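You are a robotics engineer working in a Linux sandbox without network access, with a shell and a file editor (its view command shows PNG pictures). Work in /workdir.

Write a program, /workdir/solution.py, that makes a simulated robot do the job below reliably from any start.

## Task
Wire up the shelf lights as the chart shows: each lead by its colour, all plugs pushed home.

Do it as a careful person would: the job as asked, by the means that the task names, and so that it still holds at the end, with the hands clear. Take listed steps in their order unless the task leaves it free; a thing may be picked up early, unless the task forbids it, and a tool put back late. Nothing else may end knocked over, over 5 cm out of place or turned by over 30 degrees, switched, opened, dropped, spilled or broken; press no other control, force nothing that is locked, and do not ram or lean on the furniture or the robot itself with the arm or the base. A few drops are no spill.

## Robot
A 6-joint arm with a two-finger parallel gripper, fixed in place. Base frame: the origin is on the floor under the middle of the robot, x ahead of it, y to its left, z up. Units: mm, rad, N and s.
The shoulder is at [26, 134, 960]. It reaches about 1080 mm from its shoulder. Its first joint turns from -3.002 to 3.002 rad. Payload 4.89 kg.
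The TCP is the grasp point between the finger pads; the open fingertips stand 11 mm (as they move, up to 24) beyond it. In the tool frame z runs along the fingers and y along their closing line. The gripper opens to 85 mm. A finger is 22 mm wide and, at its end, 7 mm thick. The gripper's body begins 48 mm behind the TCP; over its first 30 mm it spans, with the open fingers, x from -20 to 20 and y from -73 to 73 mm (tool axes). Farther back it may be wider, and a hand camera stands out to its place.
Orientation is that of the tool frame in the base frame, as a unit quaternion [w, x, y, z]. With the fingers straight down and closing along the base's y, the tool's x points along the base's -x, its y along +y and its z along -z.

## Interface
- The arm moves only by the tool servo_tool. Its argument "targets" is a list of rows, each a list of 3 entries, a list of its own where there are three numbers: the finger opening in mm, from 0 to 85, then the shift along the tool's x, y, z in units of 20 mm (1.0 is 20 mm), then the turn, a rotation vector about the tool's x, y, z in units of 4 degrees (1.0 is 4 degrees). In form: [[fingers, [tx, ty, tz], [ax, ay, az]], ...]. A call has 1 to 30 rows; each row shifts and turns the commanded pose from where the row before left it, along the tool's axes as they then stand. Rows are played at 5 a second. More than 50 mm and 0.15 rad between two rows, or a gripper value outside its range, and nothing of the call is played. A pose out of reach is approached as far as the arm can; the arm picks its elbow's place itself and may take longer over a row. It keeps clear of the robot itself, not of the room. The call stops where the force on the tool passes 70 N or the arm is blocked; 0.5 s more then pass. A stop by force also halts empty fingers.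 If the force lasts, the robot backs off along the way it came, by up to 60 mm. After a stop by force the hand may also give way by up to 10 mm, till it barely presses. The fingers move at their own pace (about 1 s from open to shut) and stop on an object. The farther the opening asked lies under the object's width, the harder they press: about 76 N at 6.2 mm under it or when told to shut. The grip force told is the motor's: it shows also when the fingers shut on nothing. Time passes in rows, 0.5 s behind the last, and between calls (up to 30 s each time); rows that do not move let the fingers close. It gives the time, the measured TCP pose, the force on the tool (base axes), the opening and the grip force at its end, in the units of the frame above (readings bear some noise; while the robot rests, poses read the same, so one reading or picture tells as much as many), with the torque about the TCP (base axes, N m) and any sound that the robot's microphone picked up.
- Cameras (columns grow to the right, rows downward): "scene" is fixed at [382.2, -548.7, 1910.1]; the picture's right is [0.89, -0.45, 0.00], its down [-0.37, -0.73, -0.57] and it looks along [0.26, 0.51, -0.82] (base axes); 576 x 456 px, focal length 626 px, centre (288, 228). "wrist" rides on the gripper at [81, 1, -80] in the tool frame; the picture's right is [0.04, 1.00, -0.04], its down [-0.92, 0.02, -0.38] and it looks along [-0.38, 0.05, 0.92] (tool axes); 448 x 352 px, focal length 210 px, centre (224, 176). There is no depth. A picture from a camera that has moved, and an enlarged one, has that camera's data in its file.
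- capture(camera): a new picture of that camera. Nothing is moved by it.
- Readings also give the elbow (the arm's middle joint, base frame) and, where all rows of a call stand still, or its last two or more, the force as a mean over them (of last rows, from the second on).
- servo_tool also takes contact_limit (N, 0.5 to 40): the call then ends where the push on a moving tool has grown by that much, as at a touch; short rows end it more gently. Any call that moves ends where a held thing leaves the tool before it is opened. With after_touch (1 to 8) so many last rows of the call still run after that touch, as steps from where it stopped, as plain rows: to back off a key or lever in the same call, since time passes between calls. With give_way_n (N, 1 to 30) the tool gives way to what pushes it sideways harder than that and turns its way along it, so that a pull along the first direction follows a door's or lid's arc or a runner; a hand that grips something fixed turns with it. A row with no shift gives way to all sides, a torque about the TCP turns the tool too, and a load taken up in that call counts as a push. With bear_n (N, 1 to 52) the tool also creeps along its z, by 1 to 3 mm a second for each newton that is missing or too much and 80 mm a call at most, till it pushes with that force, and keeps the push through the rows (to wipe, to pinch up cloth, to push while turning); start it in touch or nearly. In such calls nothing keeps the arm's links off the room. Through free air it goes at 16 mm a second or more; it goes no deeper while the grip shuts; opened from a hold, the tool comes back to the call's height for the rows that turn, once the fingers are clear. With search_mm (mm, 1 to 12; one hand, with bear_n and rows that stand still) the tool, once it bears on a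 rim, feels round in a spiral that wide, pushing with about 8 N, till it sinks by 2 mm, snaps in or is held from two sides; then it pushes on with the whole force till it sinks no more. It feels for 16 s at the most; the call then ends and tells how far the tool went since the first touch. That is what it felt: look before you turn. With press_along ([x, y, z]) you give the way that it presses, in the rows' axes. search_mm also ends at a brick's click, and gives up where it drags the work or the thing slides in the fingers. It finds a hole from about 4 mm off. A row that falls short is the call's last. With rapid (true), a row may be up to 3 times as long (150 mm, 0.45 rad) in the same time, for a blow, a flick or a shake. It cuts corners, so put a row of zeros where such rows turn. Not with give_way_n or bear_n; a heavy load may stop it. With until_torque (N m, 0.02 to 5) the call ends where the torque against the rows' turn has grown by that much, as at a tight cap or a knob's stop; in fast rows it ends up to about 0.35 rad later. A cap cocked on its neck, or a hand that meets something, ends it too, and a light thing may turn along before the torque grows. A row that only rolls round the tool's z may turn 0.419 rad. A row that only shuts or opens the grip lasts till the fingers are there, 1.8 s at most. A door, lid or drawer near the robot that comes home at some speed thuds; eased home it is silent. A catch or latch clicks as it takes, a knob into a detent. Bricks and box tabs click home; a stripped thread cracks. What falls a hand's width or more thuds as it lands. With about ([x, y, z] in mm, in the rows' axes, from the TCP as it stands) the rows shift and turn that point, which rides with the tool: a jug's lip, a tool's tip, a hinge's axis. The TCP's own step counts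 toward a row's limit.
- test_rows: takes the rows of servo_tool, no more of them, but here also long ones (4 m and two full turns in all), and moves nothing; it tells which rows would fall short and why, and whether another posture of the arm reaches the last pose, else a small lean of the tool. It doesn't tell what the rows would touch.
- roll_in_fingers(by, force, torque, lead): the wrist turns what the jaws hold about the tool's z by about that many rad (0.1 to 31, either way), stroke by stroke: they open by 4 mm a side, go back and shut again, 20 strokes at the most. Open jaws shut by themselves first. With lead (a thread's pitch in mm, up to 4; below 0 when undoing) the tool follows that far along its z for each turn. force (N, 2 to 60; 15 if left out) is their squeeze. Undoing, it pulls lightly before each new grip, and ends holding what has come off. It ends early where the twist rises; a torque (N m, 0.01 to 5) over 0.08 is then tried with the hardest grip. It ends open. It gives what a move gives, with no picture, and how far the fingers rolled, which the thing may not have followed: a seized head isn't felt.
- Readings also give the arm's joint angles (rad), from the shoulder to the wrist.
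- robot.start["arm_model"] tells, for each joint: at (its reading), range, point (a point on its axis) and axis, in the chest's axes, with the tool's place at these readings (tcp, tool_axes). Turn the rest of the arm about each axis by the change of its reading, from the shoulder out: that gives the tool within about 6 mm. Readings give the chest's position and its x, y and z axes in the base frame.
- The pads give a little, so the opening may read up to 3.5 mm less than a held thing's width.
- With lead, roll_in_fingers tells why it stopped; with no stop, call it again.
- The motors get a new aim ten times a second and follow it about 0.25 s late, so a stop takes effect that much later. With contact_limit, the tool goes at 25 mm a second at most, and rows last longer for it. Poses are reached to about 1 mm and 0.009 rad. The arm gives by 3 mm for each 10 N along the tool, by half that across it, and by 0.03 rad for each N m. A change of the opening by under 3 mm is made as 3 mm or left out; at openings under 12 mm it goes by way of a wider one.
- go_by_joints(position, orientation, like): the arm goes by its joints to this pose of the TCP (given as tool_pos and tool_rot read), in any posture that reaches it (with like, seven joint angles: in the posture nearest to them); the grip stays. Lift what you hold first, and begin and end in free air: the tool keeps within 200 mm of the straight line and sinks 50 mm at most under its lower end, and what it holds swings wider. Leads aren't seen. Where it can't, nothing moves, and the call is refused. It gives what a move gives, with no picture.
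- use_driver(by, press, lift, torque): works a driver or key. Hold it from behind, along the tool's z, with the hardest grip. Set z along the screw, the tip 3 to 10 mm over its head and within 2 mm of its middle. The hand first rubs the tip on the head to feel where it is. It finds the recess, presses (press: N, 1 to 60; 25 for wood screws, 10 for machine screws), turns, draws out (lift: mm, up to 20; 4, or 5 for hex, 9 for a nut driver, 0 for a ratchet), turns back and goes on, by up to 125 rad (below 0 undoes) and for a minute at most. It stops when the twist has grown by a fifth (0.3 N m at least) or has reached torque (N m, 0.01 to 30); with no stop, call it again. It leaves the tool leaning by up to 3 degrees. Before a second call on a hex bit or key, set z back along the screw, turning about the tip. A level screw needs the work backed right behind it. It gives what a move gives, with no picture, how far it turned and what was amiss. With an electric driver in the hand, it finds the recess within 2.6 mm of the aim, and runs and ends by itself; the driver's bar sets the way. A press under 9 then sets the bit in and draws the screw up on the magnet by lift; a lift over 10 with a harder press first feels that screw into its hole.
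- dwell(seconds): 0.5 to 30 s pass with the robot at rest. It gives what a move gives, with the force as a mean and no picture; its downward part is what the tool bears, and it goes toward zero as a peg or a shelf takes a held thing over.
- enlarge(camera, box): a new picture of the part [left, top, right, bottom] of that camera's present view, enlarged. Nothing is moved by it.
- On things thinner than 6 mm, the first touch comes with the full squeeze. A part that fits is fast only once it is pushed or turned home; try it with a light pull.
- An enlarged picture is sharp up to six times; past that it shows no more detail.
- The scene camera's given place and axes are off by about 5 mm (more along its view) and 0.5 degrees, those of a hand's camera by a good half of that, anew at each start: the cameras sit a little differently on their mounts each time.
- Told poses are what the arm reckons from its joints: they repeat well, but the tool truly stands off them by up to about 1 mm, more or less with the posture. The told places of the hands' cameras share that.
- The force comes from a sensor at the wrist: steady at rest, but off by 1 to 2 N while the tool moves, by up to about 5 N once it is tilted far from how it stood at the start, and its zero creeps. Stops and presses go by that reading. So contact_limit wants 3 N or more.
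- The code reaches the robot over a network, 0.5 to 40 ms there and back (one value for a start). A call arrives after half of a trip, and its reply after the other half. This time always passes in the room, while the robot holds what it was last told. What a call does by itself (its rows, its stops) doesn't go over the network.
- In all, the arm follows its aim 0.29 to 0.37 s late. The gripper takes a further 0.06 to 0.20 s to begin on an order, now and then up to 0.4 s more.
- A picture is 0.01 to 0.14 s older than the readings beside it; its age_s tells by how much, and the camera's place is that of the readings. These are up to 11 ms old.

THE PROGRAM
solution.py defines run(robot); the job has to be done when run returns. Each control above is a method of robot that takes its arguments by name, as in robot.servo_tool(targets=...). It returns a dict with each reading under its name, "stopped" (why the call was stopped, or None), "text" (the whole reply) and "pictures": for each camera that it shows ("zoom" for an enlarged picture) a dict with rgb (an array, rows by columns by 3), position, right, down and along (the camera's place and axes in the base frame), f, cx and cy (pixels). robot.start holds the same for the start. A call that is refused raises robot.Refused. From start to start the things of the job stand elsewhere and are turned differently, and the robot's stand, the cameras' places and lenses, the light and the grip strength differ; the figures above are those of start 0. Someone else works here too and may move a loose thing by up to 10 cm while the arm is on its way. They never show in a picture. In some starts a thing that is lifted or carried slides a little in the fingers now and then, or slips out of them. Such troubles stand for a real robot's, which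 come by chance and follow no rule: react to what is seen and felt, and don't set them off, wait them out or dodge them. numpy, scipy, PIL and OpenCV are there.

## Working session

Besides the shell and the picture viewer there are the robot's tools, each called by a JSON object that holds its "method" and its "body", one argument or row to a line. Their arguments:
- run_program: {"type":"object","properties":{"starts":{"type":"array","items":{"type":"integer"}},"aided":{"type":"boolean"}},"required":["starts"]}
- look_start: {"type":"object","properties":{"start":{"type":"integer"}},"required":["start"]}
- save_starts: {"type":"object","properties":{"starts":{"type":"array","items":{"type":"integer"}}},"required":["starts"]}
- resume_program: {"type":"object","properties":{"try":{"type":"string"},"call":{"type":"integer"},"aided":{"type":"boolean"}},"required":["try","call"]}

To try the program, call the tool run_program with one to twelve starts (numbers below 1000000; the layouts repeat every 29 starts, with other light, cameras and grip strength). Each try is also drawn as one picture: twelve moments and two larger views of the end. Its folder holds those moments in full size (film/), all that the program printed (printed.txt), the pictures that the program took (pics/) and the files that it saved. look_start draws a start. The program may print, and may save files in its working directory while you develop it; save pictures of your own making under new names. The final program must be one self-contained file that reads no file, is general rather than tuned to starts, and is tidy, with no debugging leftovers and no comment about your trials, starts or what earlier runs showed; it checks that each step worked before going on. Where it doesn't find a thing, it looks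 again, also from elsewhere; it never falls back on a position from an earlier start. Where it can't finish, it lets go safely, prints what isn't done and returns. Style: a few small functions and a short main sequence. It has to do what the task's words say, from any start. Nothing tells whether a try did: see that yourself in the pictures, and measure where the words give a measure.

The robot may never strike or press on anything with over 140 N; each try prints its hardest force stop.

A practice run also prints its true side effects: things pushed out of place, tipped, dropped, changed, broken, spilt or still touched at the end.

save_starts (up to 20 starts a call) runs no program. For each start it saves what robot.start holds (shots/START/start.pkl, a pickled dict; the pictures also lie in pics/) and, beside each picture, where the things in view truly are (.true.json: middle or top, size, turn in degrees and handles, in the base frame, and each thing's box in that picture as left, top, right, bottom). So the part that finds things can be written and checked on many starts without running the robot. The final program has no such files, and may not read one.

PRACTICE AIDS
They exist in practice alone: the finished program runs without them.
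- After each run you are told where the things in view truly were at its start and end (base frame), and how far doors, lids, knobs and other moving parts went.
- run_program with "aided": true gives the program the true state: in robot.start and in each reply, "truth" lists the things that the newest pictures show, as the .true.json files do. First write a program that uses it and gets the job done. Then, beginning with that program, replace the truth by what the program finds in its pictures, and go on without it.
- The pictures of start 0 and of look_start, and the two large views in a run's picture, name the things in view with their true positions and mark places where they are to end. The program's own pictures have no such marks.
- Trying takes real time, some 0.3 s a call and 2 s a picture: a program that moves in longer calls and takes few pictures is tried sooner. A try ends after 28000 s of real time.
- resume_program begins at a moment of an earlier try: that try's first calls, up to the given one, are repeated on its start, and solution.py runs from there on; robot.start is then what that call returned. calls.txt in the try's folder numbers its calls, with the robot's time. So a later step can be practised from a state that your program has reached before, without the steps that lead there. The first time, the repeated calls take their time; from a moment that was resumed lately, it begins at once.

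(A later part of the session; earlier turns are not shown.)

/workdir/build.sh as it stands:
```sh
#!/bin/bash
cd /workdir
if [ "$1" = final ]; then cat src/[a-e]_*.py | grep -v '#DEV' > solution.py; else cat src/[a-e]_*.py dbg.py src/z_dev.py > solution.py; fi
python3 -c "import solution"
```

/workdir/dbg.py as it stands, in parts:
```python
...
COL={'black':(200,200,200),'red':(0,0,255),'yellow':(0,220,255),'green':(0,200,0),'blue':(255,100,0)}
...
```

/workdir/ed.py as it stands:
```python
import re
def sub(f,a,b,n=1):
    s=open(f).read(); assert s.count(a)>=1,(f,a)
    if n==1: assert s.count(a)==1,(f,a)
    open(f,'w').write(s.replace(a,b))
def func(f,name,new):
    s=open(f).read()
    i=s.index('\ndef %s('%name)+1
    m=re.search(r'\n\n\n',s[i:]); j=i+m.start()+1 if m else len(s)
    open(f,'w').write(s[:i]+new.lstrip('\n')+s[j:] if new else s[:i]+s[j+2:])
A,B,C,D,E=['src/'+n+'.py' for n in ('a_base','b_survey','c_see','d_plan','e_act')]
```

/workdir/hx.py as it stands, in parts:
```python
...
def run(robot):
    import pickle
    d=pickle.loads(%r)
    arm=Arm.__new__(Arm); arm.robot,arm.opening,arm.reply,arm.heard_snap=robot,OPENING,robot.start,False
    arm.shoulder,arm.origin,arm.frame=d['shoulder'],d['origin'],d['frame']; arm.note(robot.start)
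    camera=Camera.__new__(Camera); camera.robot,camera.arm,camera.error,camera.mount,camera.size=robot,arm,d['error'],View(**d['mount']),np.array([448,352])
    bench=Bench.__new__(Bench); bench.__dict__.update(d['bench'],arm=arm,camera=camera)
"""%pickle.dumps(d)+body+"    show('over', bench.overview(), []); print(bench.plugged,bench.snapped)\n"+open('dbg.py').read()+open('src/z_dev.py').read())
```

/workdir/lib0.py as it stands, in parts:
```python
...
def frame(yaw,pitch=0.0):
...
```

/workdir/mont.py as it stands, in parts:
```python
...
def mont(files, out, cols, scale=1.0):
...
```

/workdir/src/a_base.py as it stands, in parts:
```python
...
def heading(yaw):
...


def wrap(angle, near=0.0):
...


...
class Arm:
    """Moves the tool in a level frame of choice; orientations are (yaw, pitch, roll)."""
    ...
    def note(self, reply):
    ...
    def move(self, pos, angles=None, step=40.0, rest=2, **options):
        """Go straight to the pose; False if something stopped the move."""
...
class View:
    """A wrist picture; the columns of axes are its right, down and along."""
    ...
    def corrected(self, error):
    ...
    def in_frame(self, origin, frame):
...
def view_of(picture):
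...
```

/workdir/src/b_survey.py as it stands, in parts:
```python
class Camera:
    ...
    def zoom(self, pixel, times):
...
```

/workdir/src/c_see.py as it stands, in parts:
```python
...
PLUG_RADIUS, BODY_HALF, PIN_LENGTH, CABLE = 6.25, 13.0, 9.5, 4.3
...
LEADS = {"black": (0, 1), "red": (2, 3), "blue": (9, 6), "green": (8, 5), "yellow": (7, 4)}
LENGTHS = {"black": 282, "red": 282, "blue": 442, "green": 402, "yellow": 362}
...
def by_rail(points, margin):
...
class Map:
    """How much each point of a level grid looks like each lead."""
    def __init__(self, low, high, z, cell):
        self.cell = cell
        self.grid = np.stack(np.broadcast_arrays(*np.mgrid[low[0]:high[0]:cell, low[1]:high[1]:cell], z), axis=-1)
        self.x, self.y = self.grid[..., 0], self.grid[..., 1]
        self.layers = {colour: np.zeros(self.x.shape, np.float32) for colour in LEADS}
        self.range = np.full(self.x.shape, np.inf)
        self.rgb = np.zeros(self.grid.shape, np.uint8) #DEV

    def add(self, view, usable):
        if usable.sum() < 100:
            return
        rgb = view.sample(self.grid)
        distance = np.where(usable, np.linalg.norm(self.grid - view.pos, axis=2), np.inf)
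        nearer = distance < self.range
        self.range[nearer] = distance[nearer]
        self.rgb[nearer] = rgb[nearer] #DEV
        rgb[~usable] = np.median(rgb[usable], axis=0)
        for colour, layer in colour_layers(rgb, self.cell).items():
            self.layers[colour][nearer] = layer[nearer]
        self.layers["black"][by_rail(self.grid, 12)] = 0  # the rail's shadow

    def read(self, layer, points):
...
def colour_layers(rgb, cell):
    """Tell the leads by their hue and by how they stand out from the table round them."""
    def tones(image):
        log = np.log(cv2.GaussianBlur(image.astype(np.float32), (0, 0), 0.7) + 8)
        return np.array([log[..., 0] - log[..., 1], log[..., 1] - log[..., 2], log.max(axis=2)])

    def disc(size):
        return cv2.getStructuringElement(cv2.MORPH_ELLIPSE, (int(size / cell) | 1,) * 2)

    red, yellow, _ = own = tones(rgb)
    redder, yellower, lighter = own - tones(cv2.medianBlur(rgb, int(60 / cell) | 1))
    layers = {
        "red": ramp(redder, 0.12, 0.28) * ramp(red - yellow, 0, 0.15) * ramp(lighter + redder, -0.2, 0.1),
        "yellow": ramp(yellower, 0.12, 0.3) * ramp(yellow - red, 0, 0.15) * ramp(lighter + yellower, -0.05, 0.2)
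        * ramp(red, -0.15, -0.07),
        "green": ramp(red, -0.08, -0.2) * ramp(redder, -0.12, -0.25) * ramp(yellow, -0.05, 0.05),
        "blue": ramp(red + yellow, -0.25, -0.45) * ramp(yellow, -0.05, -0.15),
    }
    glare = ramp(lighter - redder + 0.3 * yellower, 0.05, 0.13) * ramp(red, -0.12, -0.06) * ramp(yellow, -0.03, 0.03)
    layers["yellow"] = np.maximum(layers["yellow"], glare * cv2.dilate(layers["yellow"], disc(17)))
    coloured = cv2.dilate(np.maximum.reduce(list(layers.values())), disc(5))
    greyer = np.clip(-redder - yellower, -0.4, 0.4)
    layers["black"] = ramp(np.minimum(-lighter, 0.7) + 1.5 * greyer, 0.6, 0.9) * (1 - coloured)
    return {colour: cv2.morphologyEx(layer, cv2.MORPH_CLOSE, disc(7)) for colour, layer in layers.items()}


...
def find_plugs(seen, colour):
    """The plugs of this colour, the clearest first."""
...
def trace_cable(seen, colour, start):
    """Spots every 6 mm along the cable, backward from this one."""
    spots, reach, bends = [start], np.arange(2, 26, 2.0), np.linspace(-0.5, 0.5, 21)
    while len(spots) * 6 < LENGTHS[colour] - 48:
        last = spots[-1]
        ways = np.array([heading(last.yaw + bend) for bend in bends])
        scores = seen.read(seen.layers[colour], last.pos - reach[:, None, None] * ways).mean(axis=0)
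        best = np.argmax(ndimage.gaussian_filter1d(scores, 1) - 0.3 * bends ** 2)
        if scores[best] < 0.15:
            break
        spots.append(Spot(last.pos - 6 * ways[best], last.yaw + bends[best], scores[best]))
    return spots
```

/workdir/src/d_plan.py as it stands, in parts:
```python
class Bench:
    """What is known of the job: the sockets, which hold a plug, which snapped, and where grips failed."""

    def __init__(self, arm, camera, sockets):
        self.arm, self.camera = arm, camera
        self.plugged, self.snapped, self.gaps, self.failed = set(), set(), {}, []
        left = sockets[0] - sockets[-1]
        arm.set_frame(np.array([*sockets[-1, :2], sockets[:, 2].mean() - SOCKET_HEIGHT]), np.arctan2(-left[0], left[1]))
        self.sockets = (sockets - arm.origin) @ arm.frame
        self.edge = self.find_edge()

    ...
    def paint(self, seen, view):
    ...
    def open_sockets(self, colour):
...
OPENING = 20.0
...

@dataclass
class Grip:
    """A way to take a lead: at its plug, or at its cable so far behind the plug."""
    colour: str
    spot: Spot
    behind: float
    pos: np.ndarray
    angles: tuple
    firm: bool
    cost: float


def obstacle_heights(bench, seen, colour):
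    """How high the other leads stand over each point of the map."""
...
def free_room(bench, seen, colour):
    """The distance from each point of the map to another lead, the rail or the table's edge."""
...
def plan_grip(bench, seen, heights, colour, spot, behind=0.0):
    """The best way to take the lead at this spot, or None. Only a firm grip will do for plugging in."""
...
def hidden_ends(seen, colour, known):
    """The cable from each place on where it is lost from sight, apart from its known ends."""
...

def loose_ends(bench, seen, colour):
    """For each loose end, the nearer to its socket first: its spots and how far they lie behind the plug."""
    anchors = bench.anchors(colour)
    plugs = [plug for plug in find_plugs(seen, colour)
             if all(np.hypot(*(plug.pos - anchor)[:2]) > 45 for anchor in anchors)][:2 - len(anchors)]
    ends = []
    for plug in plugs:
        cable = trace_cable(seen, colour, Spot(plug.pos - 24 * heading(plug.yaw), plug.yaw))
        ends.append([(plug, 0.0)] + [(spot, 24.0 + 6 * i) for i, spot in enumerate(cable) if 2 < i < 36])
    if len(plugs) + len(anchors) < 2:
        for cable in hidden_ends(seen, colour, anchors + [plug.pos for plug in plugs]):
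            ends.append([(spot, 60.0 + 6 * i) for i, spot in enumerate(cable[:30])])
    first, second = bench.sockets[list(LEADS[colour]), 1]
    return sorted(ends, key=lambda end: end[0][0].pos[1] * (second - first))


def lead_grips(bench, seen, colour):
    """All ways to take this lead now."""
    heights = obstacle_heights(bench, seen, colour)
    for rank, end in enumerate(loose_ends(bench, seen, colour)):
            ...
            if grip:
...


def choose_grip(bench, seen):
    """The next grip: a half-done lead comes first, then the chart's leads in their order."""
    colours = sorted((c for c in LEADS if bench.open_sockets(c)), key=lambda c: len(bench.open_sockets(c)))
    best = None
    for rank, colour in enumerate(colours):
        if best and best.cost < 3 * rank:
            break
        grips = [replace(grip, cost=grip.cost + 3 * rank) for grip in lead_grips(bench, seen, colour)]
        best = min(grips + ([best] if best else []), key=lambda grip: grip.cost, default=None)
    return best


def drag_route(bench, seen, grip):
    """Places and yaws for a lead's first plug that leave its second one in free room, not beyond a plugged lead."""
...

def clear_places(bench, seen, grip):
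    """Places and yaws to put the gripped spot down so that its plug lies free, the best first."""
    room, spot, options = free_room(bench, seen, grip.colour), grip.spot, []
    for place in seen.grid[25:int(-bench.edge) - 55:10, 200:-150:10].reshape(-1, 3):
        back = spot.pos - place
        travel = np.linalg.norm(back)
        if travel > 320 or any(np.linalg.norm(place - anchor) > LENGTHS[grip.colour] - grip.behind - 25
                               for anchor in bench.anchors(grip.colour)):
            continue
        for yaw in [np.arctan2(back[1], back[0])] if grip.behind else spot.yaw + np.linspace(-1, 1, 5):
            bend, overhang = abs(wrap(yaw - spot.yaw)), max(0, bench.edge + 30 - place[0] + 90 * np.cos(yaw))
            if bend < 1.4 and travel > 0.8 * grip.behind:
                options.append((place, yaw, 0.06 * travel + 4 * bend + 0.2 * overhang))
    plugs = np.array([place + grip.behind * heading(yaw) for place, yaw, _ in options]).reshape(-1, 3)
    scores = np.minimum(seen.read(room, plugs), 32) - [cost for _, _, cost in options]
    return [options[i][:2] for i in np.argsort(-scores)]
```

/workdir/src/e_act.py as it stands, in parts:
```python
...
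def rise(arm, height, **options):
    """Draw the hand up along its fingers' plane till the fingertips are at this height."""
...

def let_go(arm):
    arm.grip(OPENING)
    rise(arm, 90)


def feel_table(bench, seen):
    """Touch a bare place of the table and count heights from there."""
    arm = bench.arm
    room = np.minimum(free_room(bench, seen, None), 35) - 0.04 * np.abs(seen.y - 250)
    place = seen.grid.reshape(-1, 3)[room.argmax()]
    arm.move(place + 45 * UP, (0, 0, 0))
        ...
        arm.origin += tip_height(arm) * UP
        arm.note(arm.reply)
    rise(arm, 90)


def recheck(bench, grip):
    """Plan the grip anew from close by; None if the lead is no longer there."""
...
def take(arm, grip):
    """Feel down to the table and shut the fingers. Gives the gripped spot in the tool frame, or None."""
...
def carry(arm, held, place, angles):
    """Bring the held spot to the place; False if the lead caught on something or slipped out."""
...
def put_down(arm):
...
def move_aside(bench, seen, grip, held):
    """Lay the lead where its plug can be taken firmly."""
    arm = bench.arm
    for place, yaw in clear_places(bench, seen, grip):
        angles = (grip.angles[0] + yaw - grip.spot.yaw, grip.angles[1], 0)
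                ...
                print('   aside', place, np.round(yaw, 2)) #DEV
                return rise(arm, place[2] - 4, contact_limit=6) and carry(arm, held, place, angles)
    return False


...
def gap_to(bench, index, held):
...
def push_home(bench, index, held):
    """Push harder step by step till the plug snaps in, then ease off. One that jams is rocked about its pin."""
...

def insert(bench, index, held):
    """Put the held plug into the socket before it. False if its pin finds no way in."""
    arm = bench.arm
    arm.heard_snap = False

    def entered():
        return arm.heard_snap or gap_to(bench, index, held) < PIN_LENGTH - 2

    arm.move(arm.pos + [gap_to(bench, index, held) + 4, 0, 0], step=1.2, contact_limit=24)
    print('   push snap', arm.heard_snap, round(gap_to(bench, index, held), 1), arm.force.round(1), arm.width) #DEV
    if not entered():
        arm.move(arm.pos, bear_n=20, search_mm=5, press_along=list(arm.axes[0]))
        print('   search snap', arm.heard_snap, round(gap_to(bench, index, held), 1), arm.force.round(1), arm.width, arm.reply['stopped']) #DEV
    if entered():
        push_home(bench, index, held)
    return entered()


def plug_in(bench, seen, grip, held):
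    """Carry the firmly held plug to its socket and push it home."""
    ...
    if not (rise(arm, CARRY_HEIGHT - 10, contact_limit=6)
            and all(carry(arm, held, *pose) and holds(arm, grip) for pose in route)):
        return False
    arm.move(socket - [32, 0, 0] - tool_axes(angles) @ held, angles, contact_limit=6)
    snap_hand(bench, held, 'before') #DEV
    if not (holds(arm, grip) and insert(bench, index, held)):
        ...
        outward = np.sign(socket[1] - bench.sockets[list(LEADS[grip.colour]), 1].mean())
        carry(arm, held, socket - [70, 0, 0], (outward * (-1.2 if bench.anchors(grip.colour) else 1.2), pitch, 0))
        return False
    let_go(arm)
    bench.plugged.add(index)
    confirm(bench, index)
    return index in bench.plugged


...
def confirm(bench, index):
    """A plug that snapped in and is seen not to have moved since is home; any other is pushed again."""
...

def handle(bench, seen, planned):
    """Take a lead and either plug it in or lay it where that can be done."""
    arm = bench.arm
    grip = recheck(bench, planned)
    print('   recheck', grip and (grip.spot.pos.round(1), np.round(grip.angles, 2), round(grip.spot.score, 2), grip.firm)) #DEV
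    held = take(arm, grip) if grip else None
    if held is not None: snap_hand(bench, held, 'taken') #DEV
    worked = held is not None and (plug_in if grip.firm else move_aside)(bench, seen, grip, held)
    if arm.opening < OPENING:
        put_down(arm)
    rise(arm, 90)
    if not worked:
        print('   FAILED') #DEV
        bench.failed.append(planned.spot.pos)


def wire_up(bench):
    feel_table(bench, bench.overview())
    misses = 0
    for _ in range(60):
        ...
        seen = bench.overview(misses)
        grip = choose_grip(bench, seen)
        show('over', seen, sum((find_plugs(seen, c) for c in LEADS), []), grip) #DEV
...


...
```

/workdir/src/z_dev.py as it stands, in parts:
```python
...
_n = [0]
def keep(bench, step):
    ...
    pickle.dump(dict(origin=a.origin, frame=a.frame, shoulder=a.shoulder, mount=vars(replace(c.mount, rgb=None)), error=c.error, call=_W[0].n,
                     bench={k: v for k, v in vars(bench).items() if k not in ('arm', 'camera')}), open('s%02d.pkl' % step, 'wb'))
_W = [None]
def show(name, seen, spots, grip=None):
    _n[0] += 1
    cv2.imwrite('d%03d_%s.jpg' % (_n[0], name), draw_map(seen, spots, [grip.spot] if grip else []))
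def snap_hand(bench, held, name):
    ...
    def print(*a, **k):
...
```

View /workdir/v/a.png

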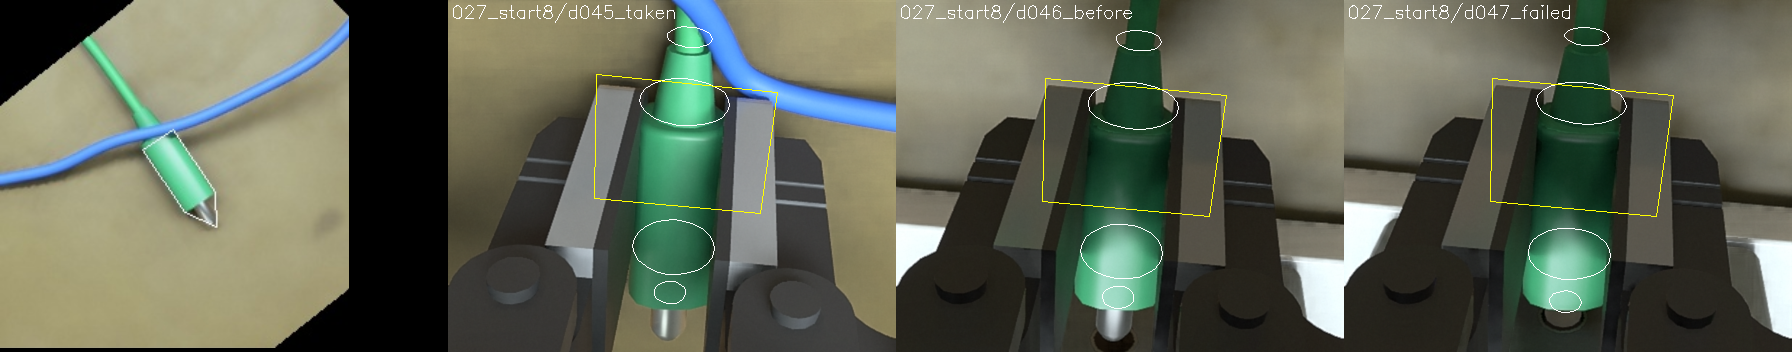

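```bash
cd /workdir && cp -r src src_v2 && python3 - <<'E'
from ed import *
# raw layers
sub(C,'''        self.layers = {colour: np.zeros(self.x.shape, np.float32) for colour in LEADS}
''','''        self.layers = {colour: np.zeros(self.x.shape, np.float32) for colour in LEADS}
        self.uppermost = {colour: np.zeros(self.x.shape, bool) for colour in LEADS}
''')
sub(C,'''            self.layers[colour][nearer] = layer[nearer]
''','''            self.uppermost[colour][nearer] = layer[nearer] > 0.5
            self.layers[colour][nearer] = cv2.morphologyEx(layer, cv2.MORPH_CLOSE, disc(7 / self.cell))[nearer]
''')
sub(C,'''    def disc(size):
        return cv2.getStructuringElement(cv2.MORPH_ELLIPSE, (int(size / cell) | 1,) * 2)

''','')
sub(C,'''@dataclass
class Spot''','''def disc(size):
    return cv2.getStructuringElement(cv2.MORPH_ELLIPSE, (int(size) | 1,) * 2)


@dataclass
class Spot''')
sub(C,"disc(17)","disc(17 / cell)"); sub(C,"disc(5)","disc(5 / cell)")
sub(C,"    return {colour: cv2.morphologyEx(layer, cv2.MORPH_CLOSE, disc(7)) for colour, layer in layers.items()}","    return layers")
open(C,'a').write('''

def pieces(seen, colour, other):
    """How many separate pieces of a lead are seen to touch another lead."""
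    labels = ndimage.label(seen.uppermost[colour])[0]
    touching = np.unique(labels[ndimage.binary_dilation(seen.uppermost[other], iterations=6) & (labels > 0)])
    return (np.bincount(labels.flat)[touching] > 60).sum()


def rides_on(seen, upper, lower):
    """Whether one lead lies across another twice, so that it would be carried along with it."""
    return pieces(seen, lower, upper) > max(2, pieces(seen, upper, lower))
''')
sub('src/z_dev.py',"    cv2.imwrite('d%03d_%s.jpg'","""    if name == 'over': np.savez_compressed('m%03d' % _n[0], layers=np.array([(seen.layers[c] * 100).astype(np.uint8) for c in LEADS]), upper=np.array([seen.uppermost[c] for c in LEADS]), shown=np.isfinite(seen.range))
    cv2.imwrite('d%03d_%s.jpg'""")
E
./build.sh; cat > mp.py <<'E'
import cv2,numpy as np,glob,pickle,solution as S
def from_jpg(f):
    im=cv2.imread(f); im=im[:im.shape[0]//2][::-1,::-1,::-1].copy()
    m=S.Map((70-im.shape[0],-300),(70,-300+im.shape[1]),5,1.0); m.rgb=im.copy()
    ok=cv2.erode((cv2.morphologyEx(im.max(2),cv2.MORPH_CLOSE,np.ones((17,17)))>15).astype(np.uint8),np.ones((3,3)))>0
    im[~ok]=np.median(im[ok],axis=0); m.range[ok]=1
    for c,l in S.colour_layers(im,1.0).items():
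        m.uppermost[c]=(l>0.5)&ok; m.layers[c]=cv2.morphologyEx(l,cv2.MORPH_CLOSE,S.disc(7))*ok
    m.layers['black'][S.by_rail(m.grid,12)]=0
    return m
def bench(R,step):
    d=pickle.load(open('%s/s%02d.pkl'%(R,step),'rb'))
    arm=S.Arm.__new__(S.Arm); arm.shoulder,arm.origin,arm.frame=d['shoulder'],d['origin'],d['frame']
    b=S.Bench.__new__(S.Bench); b.tried=[]; b.__dict__.update(d['bench'],arm=arm); return b
def over(R,step):
    f=sorted(glob.glob(R+'/d*over.jpg'))[step]; m=from_jpg(f)
    for z in glob.glob(R+'/m'+f.split('/')[-1][1:4]+'.npz'):
        z=np.load(z); m.range=np.where(z['shown'],1,np.inf)
        for i,c in enumerate(S.LEADS): m.layers[c]=z['layers'][i].astype(np.float32)/100; m.uppermost[c]=z['upper'][i]
    return m
E
python3 - <<'E'
from mp import *
for R in sorted(glob.glob('runs/027*')+glob.glob('runs/019*')+glob.glob('runs/010*')):
    f=sorted(glob.glob(R+'/d*over.*g'))[0]; m=from_jpg(f)
    print(R,[(a,b,int(S.pieces(m,a,b)),int(S.pieces(m,b,a))) for a in S.LEADS for b in S.LEADS if a<b and S.pieces(m,a,b)])
E
```

```text
runs/010_start1 [('black', 'red', 1, 1), ('black', 'blue', 1, 2), ('blue', 'green', 1, 1), ('green', 'red', 3, 1)]
runs/010_start2 [('black', 'blue', 1, 3), ('black', 'green', 2, 3), ('blue', 'yellow', 1, 2), ('green', 'red', 2, 1), ('green', 'yellow', 1, 1)]
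runs/010_start3 [('red', 'yellow', 1, 0), ('blue', 'red', 2, 1), ('blue', 'green', 1, 0), ('blue', 'yellow', 2, 0)]
runs/010_start4 [('black', 'blue', 2, 4), ('black', 'yellow', 3, 1), ('blue', 'yellow', 2, 1)]
runs/010_start5 [('black', 'green', 1, 1), ('blue', 'red', 2, 0), ('blue', 'yellow', 2, 1), ('green', 'red', 1, 0), ('green', 'yellow', 1, 1)]
runs/010_start7 [('black', 'red', 1, 2), ('black', 'blue', 3, 4), ('blue', 'green', 2, 1), ('blue', 'yellow', 3, 4), ('green', 'yellow', 1, 3)]
runs/019_start30 [('black', 'red', 2, 1), ('black', 'blue', 1, 3), ('blue', 'green', 1, 1), ('blue', 'yellow', 1, 1), ('green', 'red', 3, 1)]
runs/019_start61 [('black', 'blue', 1, 2), ('black', 'green', 1, 1), ('red', 'yellow', 1, 1), ('blue', 'red', 2, 2), ('blue', 'yellow', 1, 1)]
runs/019_start88 [('black', 'blue', 1, 3), ('green', 'red', 3, 1)]
runs/027_start1 [('black', 'red', 1, 1), ('black', 'blue', 1, 2), ('blue', 'green', 1, 1), ('green', 'red', 3, 1)]
runs/027_start10 [('black', 'blue', 1, 3), ('black', 'green', 3, 1), ('blue', 'red', 1, 0), ('blue', 'yellow', 3, 1), ('green', 'red', 1, 2), ('green', 'yellow', 1, 2)]
runs/027_start3 [('black', 'blue', 2, 2), ('black', 'green', 1, 1), ('red', 'yellow', 1, 0), ('blue', 'red', 2, 2), ('blue', 'green', 1, 0), ('blue', 'yellow', 1, 0)]
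runs/027_start6 [('black', 'red', 3, 3), ('black', 'green', 1, 0), ('blue', 'green', 1, 2)]
runs/027_start8 [('black', 'red', 1, 1), ('black', 'green', 3, 1), ('green', 'red', 2, 1)]
runs/027_start9 [('black', 'blue', 2, 2), ('black', 'green', 1, 1)]
```

```bash
cd /workdir && ls runs/027_start6/pics | sed -n 1,8p; ls runs/027_start6/pics | wc -l; cat runs/027_start6/pics/$(ls runs/027_start6/pics | grep zoom.json | head -1); cat >> mp.py <<'E'
import json
def rebuild(R,step,n=4):
    d=pickle.load(open('%s/s%02d.pkl'%(R,step),'rb')); b=bench(R,step)
    cam=S.Camera.__new__(S.Camera); cam.arm,cam.error,cam.mount,cam.size=b.arm,d['error'],S.View(**d['mount']),np.array([448,352]); b.camera=cam
    ps=sorted(glob.glob(R+'/pics/*zoom.png'),key=lambda f:int(f.split('/')[-1].split('_')[0]))
    calls=[int(l.split()[0]) for l in open(R+'/calls.txt') if 'enlarge' in l]
    m=S.Map((b.edge,-300),(70,915),5,1.0)
    for p in [p for p,c in zip(ps,calls) if c>d['call']][:n]:
        j=json.load(open(p[:-3]+'json')); j['rgb']=cv2.imread(p)[...,::-1].copy()
        v=S.view_of(j); b.arm.axes=b.arm.frame.T@v.axes@cam.mount.axes.T
        b.paint(m,v.corrected(cam.error).in_frame(b.arm.origin,b.arm.frame))
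    return b,m
E
python3 - <<'E'
from mp import *
from dbg import COL
from mont import mont
ims=[]
for R in sorted(glob.glob('runs/027*')):
    b,m=rebuild(R,0)
    print(R,[(a,b,int(S.pieces(m,a,b)),int(S.pieces(m,b,a))) for a in S.LEADS for b in S.LEADS if a<b and S.pieces(m,a,b)])
    ims.append(np.clip(sum(m.uppermost[c][...,None]*np.array(COL[c]) for c in COL),0,255).astype(np.uint8)[::-1,::-1][60:,100:1100])
mont(ims,'v/a.png',2,0.9)
E
```

```text
000_scene.json
000_scene.png
000_wrist.json
000_wrist.png
002_zoom.json
002_zoom.png
003_zoom.json
003_zoom.png
330
{"position": [528.9, 156.8, 1024.2], "right": [-0.0111, 0.9987, -0.0492], "down": [0.5281, 0.0476, 0.8478], "along": [0.849, -0.0166, -0.528], "f": 488.1, "cx": 448.0, "cy": 256.0, "age_s": 0.137}runs/027_start1 [('black', 'red', 1, 1), ('black', 'blue', 1, 1), ('blue', 'green', 1, 1), ('green', 'red', 3, 1)]
runs/027_start10 [('black', 'green', 2, 1), ('blue', 'yellow', 3, 1), ('green', 'yellow', 1, 1)]
runs/027_start3 []
runs/027_start6 [('black', 'red', 4, 2), ('blue', 'green', 1, 2)]
runs/027_start8 [('black', 'red', 2, 1), ('black', 'green', 2, 1), ('black', 'yellow', 1, 1), ('green', 'red', 2, 1)]
runs/027_start9 [('black', 'blue', 1, 1), ('black', 'green', 1, 1)]
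```

View /workdir/v/a.png

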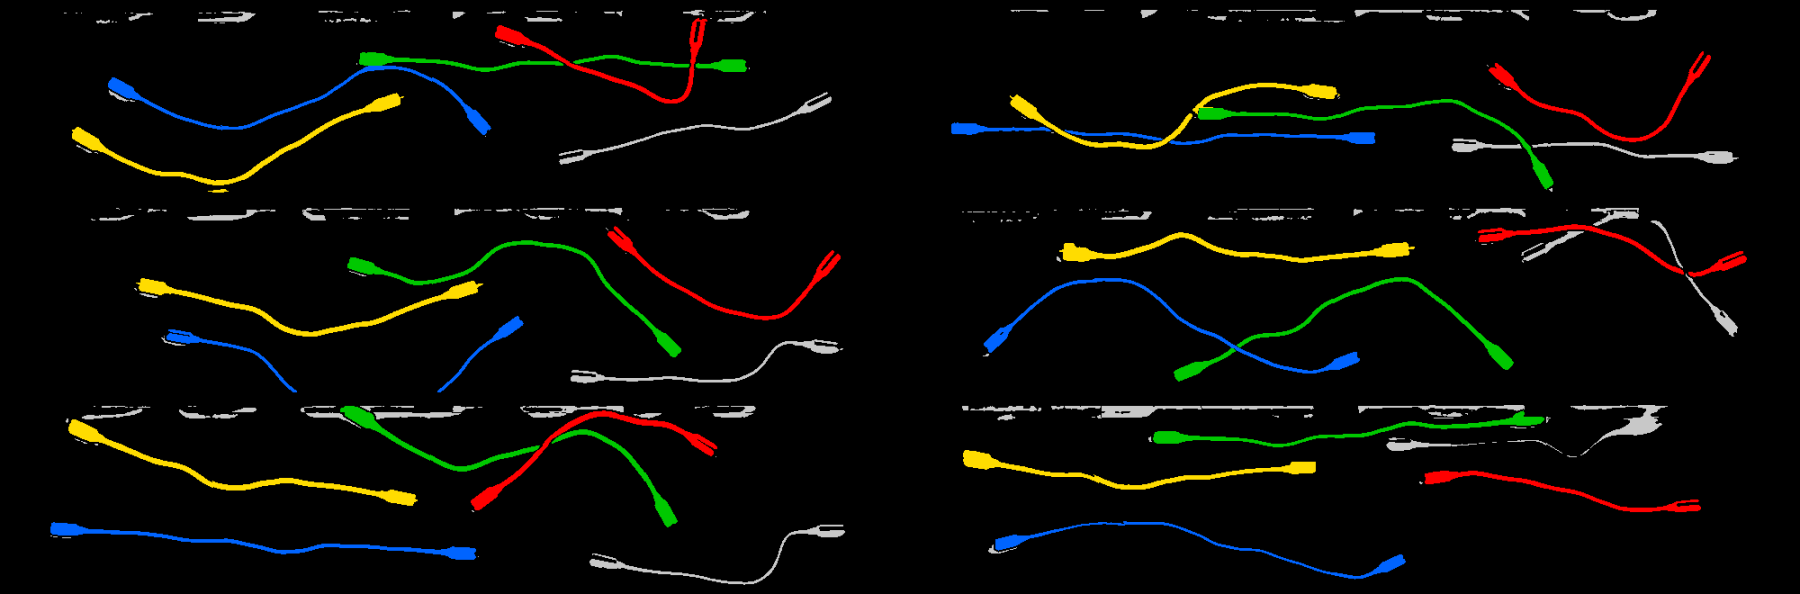

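```bash
cd /workdir && python3 - <<'E'
from mp import *
from mont import mont
ims=[]
for R,s,sl in (('runs/027_start6',0,np.s_[60:230,720:1060]),('runs/027_start6',1,np.s_[60:230,230:570]),('runs/027_start9',0,np.s_[60:230,620:960])):
    b,m=rebuild(R,s); ims.append(m.rgb[::-1,::-1,::-1][sl].copy())
mont(ims,'v/a.png',2,2.6)
E
```

```text
(no output)
```

View /workdir/v/a.png

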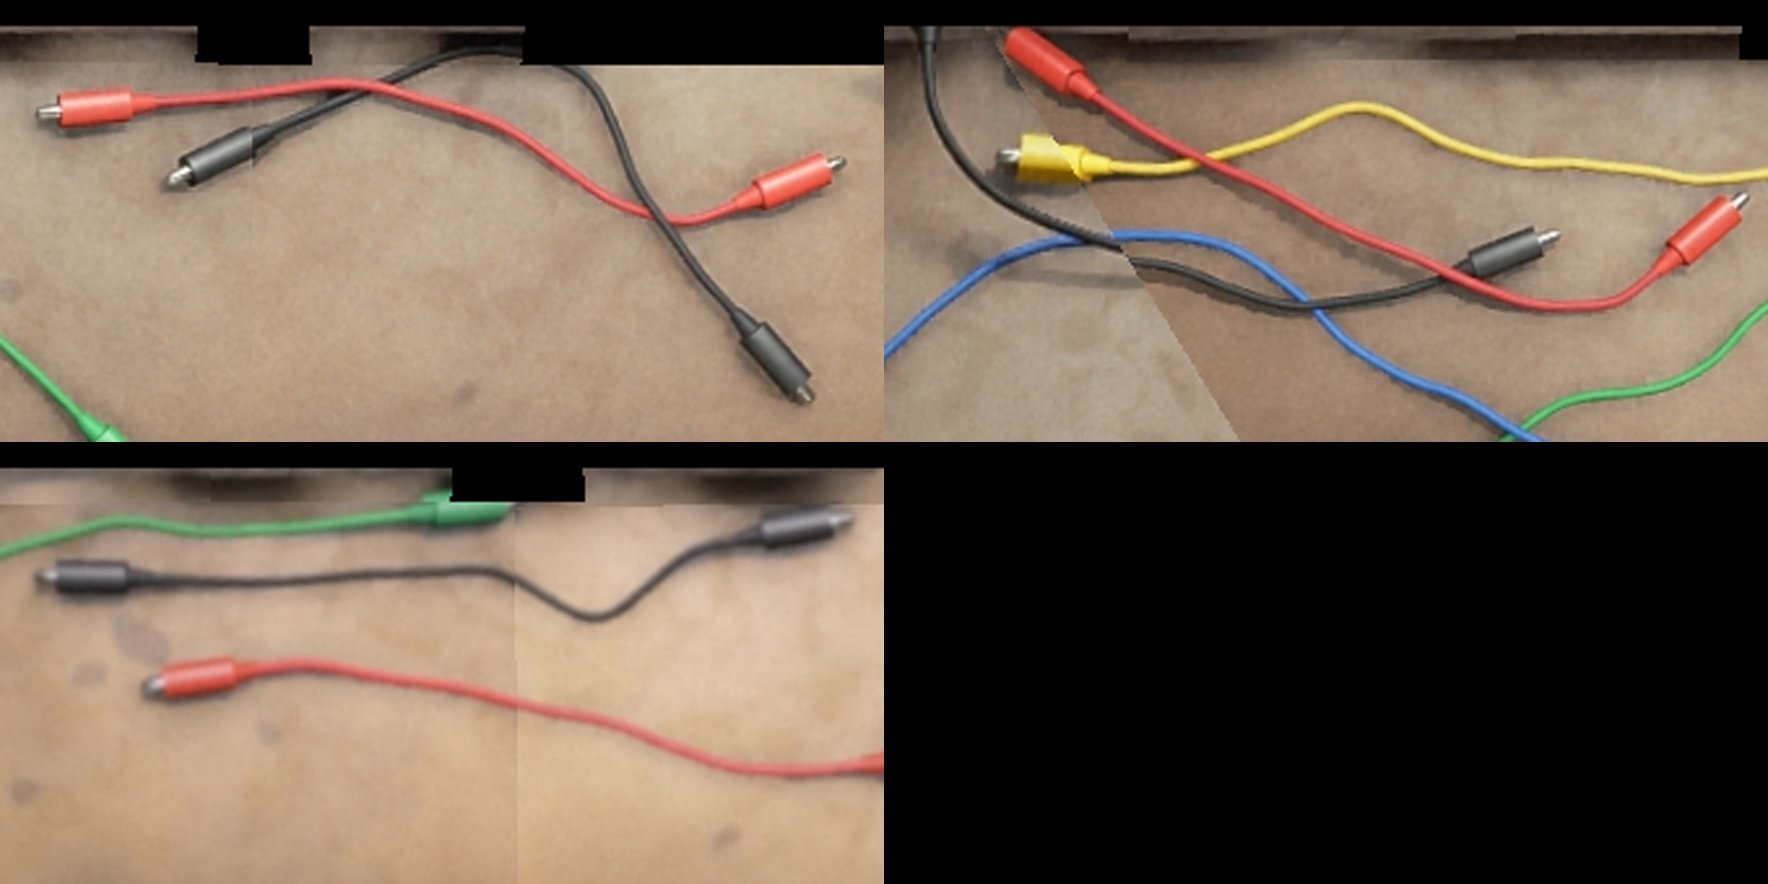

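```bash
cd /workdir && cp src/c_see.py v/c_see_riders.py && cp src_v2/c_see.py src_v2/z_dev.py src/ && python3 - <<'E'
from ed import *
sub(D,'''which snapped, and where grips failed."""''','''which snapped, and the grips tried."""''')
sub(D,"self.gaps, self.failed =","self.gaps, self.tried =")
sub(D,'''    cost: float

''','''    cost: float
    leading: bool = True

''')
func(D,'loose_ends','''
def loose_ends(bench, seen, colour):
    """For each loose end, the leading one first: its spots and how far they lie behind the plug."""
    anchors = bench.anchors(colour)
    plugs = [plug for plug in find_plugs(seen, colour)
             if all(np.hypot(*(plug.pos - anchor)[:2]) > 45 for anchor in anchors)][:2 - len(anchors)]
    ends = []
    for plug in plugs:
        cable = trace_cable(seen, colour, Spot(plug.pos - 24 * heading(plug.yaw), plug.yaw))
        ends.append([(plug, 0.0)] + [(spot, 24.0 + 6 * i) for i, spot in enumerate(cable) if 2 < i < 36])
    if len(plugs) + len(anchors) < 2:
        for cable in hidden_ends(seen, colour, anchors + [plug.pos for plug in plugs]):
            unseen = np.clip(LENGTHS[colour] - 6 * len(cable), 40, 120)
            ends.append([(spot, unseen + 6 * i) for i, spot in enumerate(cable[:30])])
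    first, second = bench.sockets[list(LEADS[colour]), 1]
    return sorted(ends, key=lambda end: (end[0][0].pos[0] > bench.edge + 15, end[0][0].pos[1] * (second - first)))
''')
func(D,'lead_grips','''
def lead_grips(bench, seen, colour, ends):
    """All ways to take this lead now. Its trailing plug may not be carried back past a plugged lead."""
    heights = obstacle_heights(bench, seen, colour)
    goal, taken = bench.sockets[bench.open_sockets(colour)[0], 1], bench.sockets[list(bench.plugged), 1]
    for end in ends:
        for grip in filter(None, (plan_grip(bench, seen, heights, colour, *place) for place in end)):
            if end is not ends[0]:
                barred = np.any((taken - goal) * (taken - grip.spot.pos[1]) < 0)
                grip = replace(grip, leading=False, firm=grip.firm and not barred, cost=grip.cost + 2.2 + 2 * barred)
            grip.cost += sum(1.2 for old in bench.tried if (old.colour, old.firm) == (colour, grip.firm)
                             and np.linalg.norm(old.spot.pos - grip.spot.pos) < 20)
            yield grip


def gets_covered(bench, spot, colours):
    """Whether the spot lies by the rail where one of these leads will be plugged in over it."""
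    spans = [bench.sockets[list(LEADS[colour]), 1] for colour in colours]
    return spot.pos[0] > -45 and any(span.min() - 40 < spot.pos[1] < span.max() + 40 for span in spans)
''')
func(D,'choose_grip','''
def choose_grip(bench, seen):
    """The next grip: first a plug that would be shut in, then a half-done lead, then the others in order."""
    colours = sorted((c for c in LEADS if bench.open_sockets(c)), key=lambda c: len(bench.open_sockets(c)))
    grips = []
    for rank, colour in enumerate(colours):
        ends = loose_ends(bench, seen, colour)
        urgent = ends and gets_covered(bench, ends[0][0][0], colours[:rank]) \\
            and sum(old.colour == colour for old in bench.tried) < 4
        grips += [replace(grip, firm=False, cost=grip.cost - 5) if urgent else replace(grip, cost=grip.cost + 3 * rank)
                  for grip in lead_grips(bench, seen, colour, ends)]
    return min(grips, key=lambda grip: grip.cost, default=None)
''')
func(D,'clear_places','''
def clear_places(bench, seen, grip):
    """Places and yaws to put the gripped spot down so that its plug lies free, the best first."""
    spot, options = grip.spot, []
    hangs = (seen.layers[grip.colour][seen.x < bench.edge + 12] > 0.6).sum() > 12
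    for place in seen.grid[25:int(-bench.edge) - 55:10, 200:-150:10].reshape(-1, 3):
        back = spot.pos - place
        travel = np.linalg.norm(back)
        if travel > 320 or (hangs and back[0] > 5 and place[0] < -70) or any(
                np.linalg.norm(place - anchor) > LENGTHS[grip.colour] - grip.behind - 25
                for anchor in bench.anchors(grip.colour)):
            continue
        cost = 0.06 * travel + (0 if grip.leading else 0.3 * abs(place[0] - 0.6 * bench.edge))
        for yaw in [np.arctan2(back[1], back[0])] if grip.behind else spot.yaw + np.linspace(-1, 1, 5):
            bend, overhang = abs(wrap(yaw - spot.yaw)), max(0, bench.edge + 30 - place[0] + 90 * np.cos(yaw))
            if bend < 1.4 and travel > 0.8 * grip.behind:
                options.append((place, yaw, cost + 4 * bend + 0.2 * overhang))
    loops = sum((seen.layers[c] for c in LEADS if not bench.open_sockets(c)), np.zeros(seen.x.shape))
    room = np.minimum(free_room(bench, seen, grip.colour), 32)

    def worth(option):
        place, yaw, cost = option
        snags = seen.read(loops, np.linspace(spot.pos, place, 100)).max() > 0.6
        return seen.read(room, place[None] + grip.behind * heading(yaw))[0] - cost - 20 * snags

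    return [option[:2] for option in sorted(options, key=worth, reverse=True)]
''')
sub(C,"last.yaw + bends[best], scores[best]))","last.yaw + bends[best], 1.5 * scores[best]))")
func(E,'let_go','''
def let_go(arm):
    """Open and lift the hand clear. A loop that hangs on the fingers is slackened till it slides off."""
    if arm.opening != OPENING:
        arm.grip(OPENING)
    for limit in range(6, 22, 2):
        if rise(arm, 130, contact_limit=limit):
            break
        arm.move(arm.pos + [np.clip(-55 - arm.pos[0], 0, 20), 0, 0], step=5, contact_limit=6)
''')
sub(E,'''        arm.note(arm.reply)
    rise(arm, 90)''','''        arm.note(arm.reply)
    let_go(arm)''')
func(E,'insert','''
def insert(bench, index, held):
    """Put the held plug into the socket before it. False if its pin finds no way in."""
    arm = bench.arm
    arm.heard_snap = False

    def entered():
        return arm.heard_snap or gap_to(bench, index, held) < PIN_LENGTH - 2 or "held from two sides" in arm.reply["text"]

    arm.move(arm.pos + [gap_to(bench, index, held) + 4, 0, 0], step=1.2, contact_limit=24)
    print('   push snap', arm.heard_snap, round(gap_to(bench, index, held), 1), arm.force.round(1), arm.width) #DEV
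    if not entered():
        arm.move(arm.pos, bear_n=20, search_mm=5, press_along=list(arm.axes[0]))
        print('   search snap', arm.heard_snap, round(gap_to(bench, index, held), 1), arm.force.round(1), arm.width, arm.reply['stopped']) #DEV
    if not entered():
        return False
    push_home(bench, index, held)
    return True
''')
func(E,'handle','''
def handle(bench, seen, planned):
    """Take a lead and either plug it in or lay it where that can be done."""
    arm = bench.arm
    bench.tried.append(planned)
    grip = recheck(bench, planned)
    print('   recheck', grip and (grip.spot.pos.round(1), np.round(grip.angles, 2), round(grip.spot.score, 2), grip.firm)) #DEV
    held = take(arm, grip) if grip else None
    if held is not None: snap_hand(bench, held, 'taken') #DEV
    if held is None: print('   FAILED take') #DEV
    if held is None:
        let_go(arm)
    elif grip.firm and planned.firm:
        plug_in(bench, seen, grip, held)
    else:
        move_aside(bench, seen, replace(grip, leading=planned.leading), held)
    if arm.opening < OPENING:
        put_down(arm)
''')
sub(E,'''                return rise(arm, place[2] - 4, contact_limit=6) and carry(arm, held, place, angles)
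    return False
''','''                if rise(arm, place[2] - 4, contact_limit=6):
                    carry(arm, held, place, angles)
                return
''')
sub(E,'''for pose in route)):
        return False
''','''for pose in route)):
        print('   FAILED carry') #DEV
        return
''')
sub(E,'''1.2), pitch, 0))
        return False
''','''1.2), pitch, 0))
        print('   FAILED insert') #DEV
        return
''')
sub(E,'''    confirm(bench, index)
    return index in bench.plugged
''','''    confirm(bench, index)
''')
sub('src/z_dev.py',"if k not in ('arm', 'camera')}","if k not in ('arm', 'camera', 'tried')}")
sub('hx.py',"arm=arm,camera=camera)","arm=arm,camera=camera,tried=[])")
E
./build.sh; python3 - <<'E'
from mp import *
import time
np.set_printoptions(precision=0,suppress=True,legacy='1.25')
for R,ks in (('027_start9',(0,5,9,10,11)),('027_start6',(0,1,2,3,4)),('027_start8',(0,1)),('027_start1',(0,1))):
    for k in ks:
        b,m=rebuild('runs/'+R,k); t=time.time(); g=S.choose_grip(b,m); t1=time.time()
        print(R,k,g.colour,g.spot.pos,round(g.spot.yaw,1),g.behind,g.firm,g.leading,round(g.cost,1),[(p,round(y,1)) for p,y in S.clear_places(b,m,g)[:2]],round(t1-t,1),round(time.time()-t1,1))
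E
```

```text
027_start9 0 green [-37. 518.   5.] 1.6 0.0 False False -1.9 [(array([-125.,  440.,    5.]), 1.6), (array([-125.,  430.,    5.]), 1.6)] 0.7 0.2
027_start9 5 green [-44. 392.   5.] 1.6 126.0 False False -1.6 [(array([-125.,  200.,    5.]), 1.2), (array([-125.,  190.,    5.]), 1.2)] 0.4 0.0
027_start9 9 green [-37. 518.   5.] 1.6 0.0 False False 5.1 [(array([-85., 490.,   5.]), 1.6), (array([-85., 500.,   5.]), 1.6)] 0.1 0.2
027_start9 10 green [-76. 499.   5.] 1.6 0.0 False False 4.2 [(array([-85., 490.,   5.]), 1.6), (array([-85., 500.,   5.]), 1.6)] 0.1 0.2
027_start9 11 green [-33. 159.   5.] 5.4 0.0 True True 0.2 [(array([-75., 160.,   5.]), 5.4), (array([-75., 150.,   5.]), 5.4)] 0.1 0.2
027_start6 0 black [-51. 110.   5.] 2.0 0.0 True True 0.3 [(array([-75., 110.,   5.]), 2.0), (array([-75., 120.,   5.]), 2.0)] 0.6 0.1
027_start6 1 red [-69. 526.   5.] 1.1 114.0 False True -4.0 [(array([-105.,  400.,    5.]), 1.3), (array([-95., 400.,   5.]), 1.4)] 0.7 0.0
027_start6 2 black [-157.  521.    5.] 5.3 0.0 True True 0.0 [(array([-135.,  550.,    5.]), 5.3), (array([-155.,  530.,    5.]), 4.8)] 0.6 0.1
027_start6 3 red [-199.  611.    5.] 3.2 90 False True 1.0 [(array([-75., 560.,   5.]), 2.8), (array([-65., 620.,   5.]), -3.1)] 0.5 0.0
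027_start6 4 red [-201.  595.    5.] 3.0 114 False True 1.0 [(array([-65., 500.,   5.]), 2.5), (array([-65., 490.,   5.]), 2.5)] 0.5 0.0
027_start8 0 black [-174.  144.    5.] 1.4 0.0 True True 0.0 [(array([-154.,  140.,    5.]), 1.4), (array([-154.,  150.,    5.]), 1.4)] 0.7 0.1
027_start8 1 black [-83. 465.   5.] 4.6 0.0 True True 0.7 [(array([-124.,  490.,    5.]), 4.6), (array([-124.,  500.,    5.]), 4.6)] 0.7 0.1
027_start1 0 black [-165.  180.    5.] 1.8 0.0 True True 0.0 [(array([-155.,  180.,    5.]), 1.8), (array([-155.,  170.,    5.]), 1.8)] 0.7 0.2
027_start1 1 black [-164.  474.    5.] 4.8 0.0 True True 0.7 [(array([-75., 510.,   5.]), 4.8), (array([-75., 520.,   5.]), 4.8)] 0.6 0.1
```

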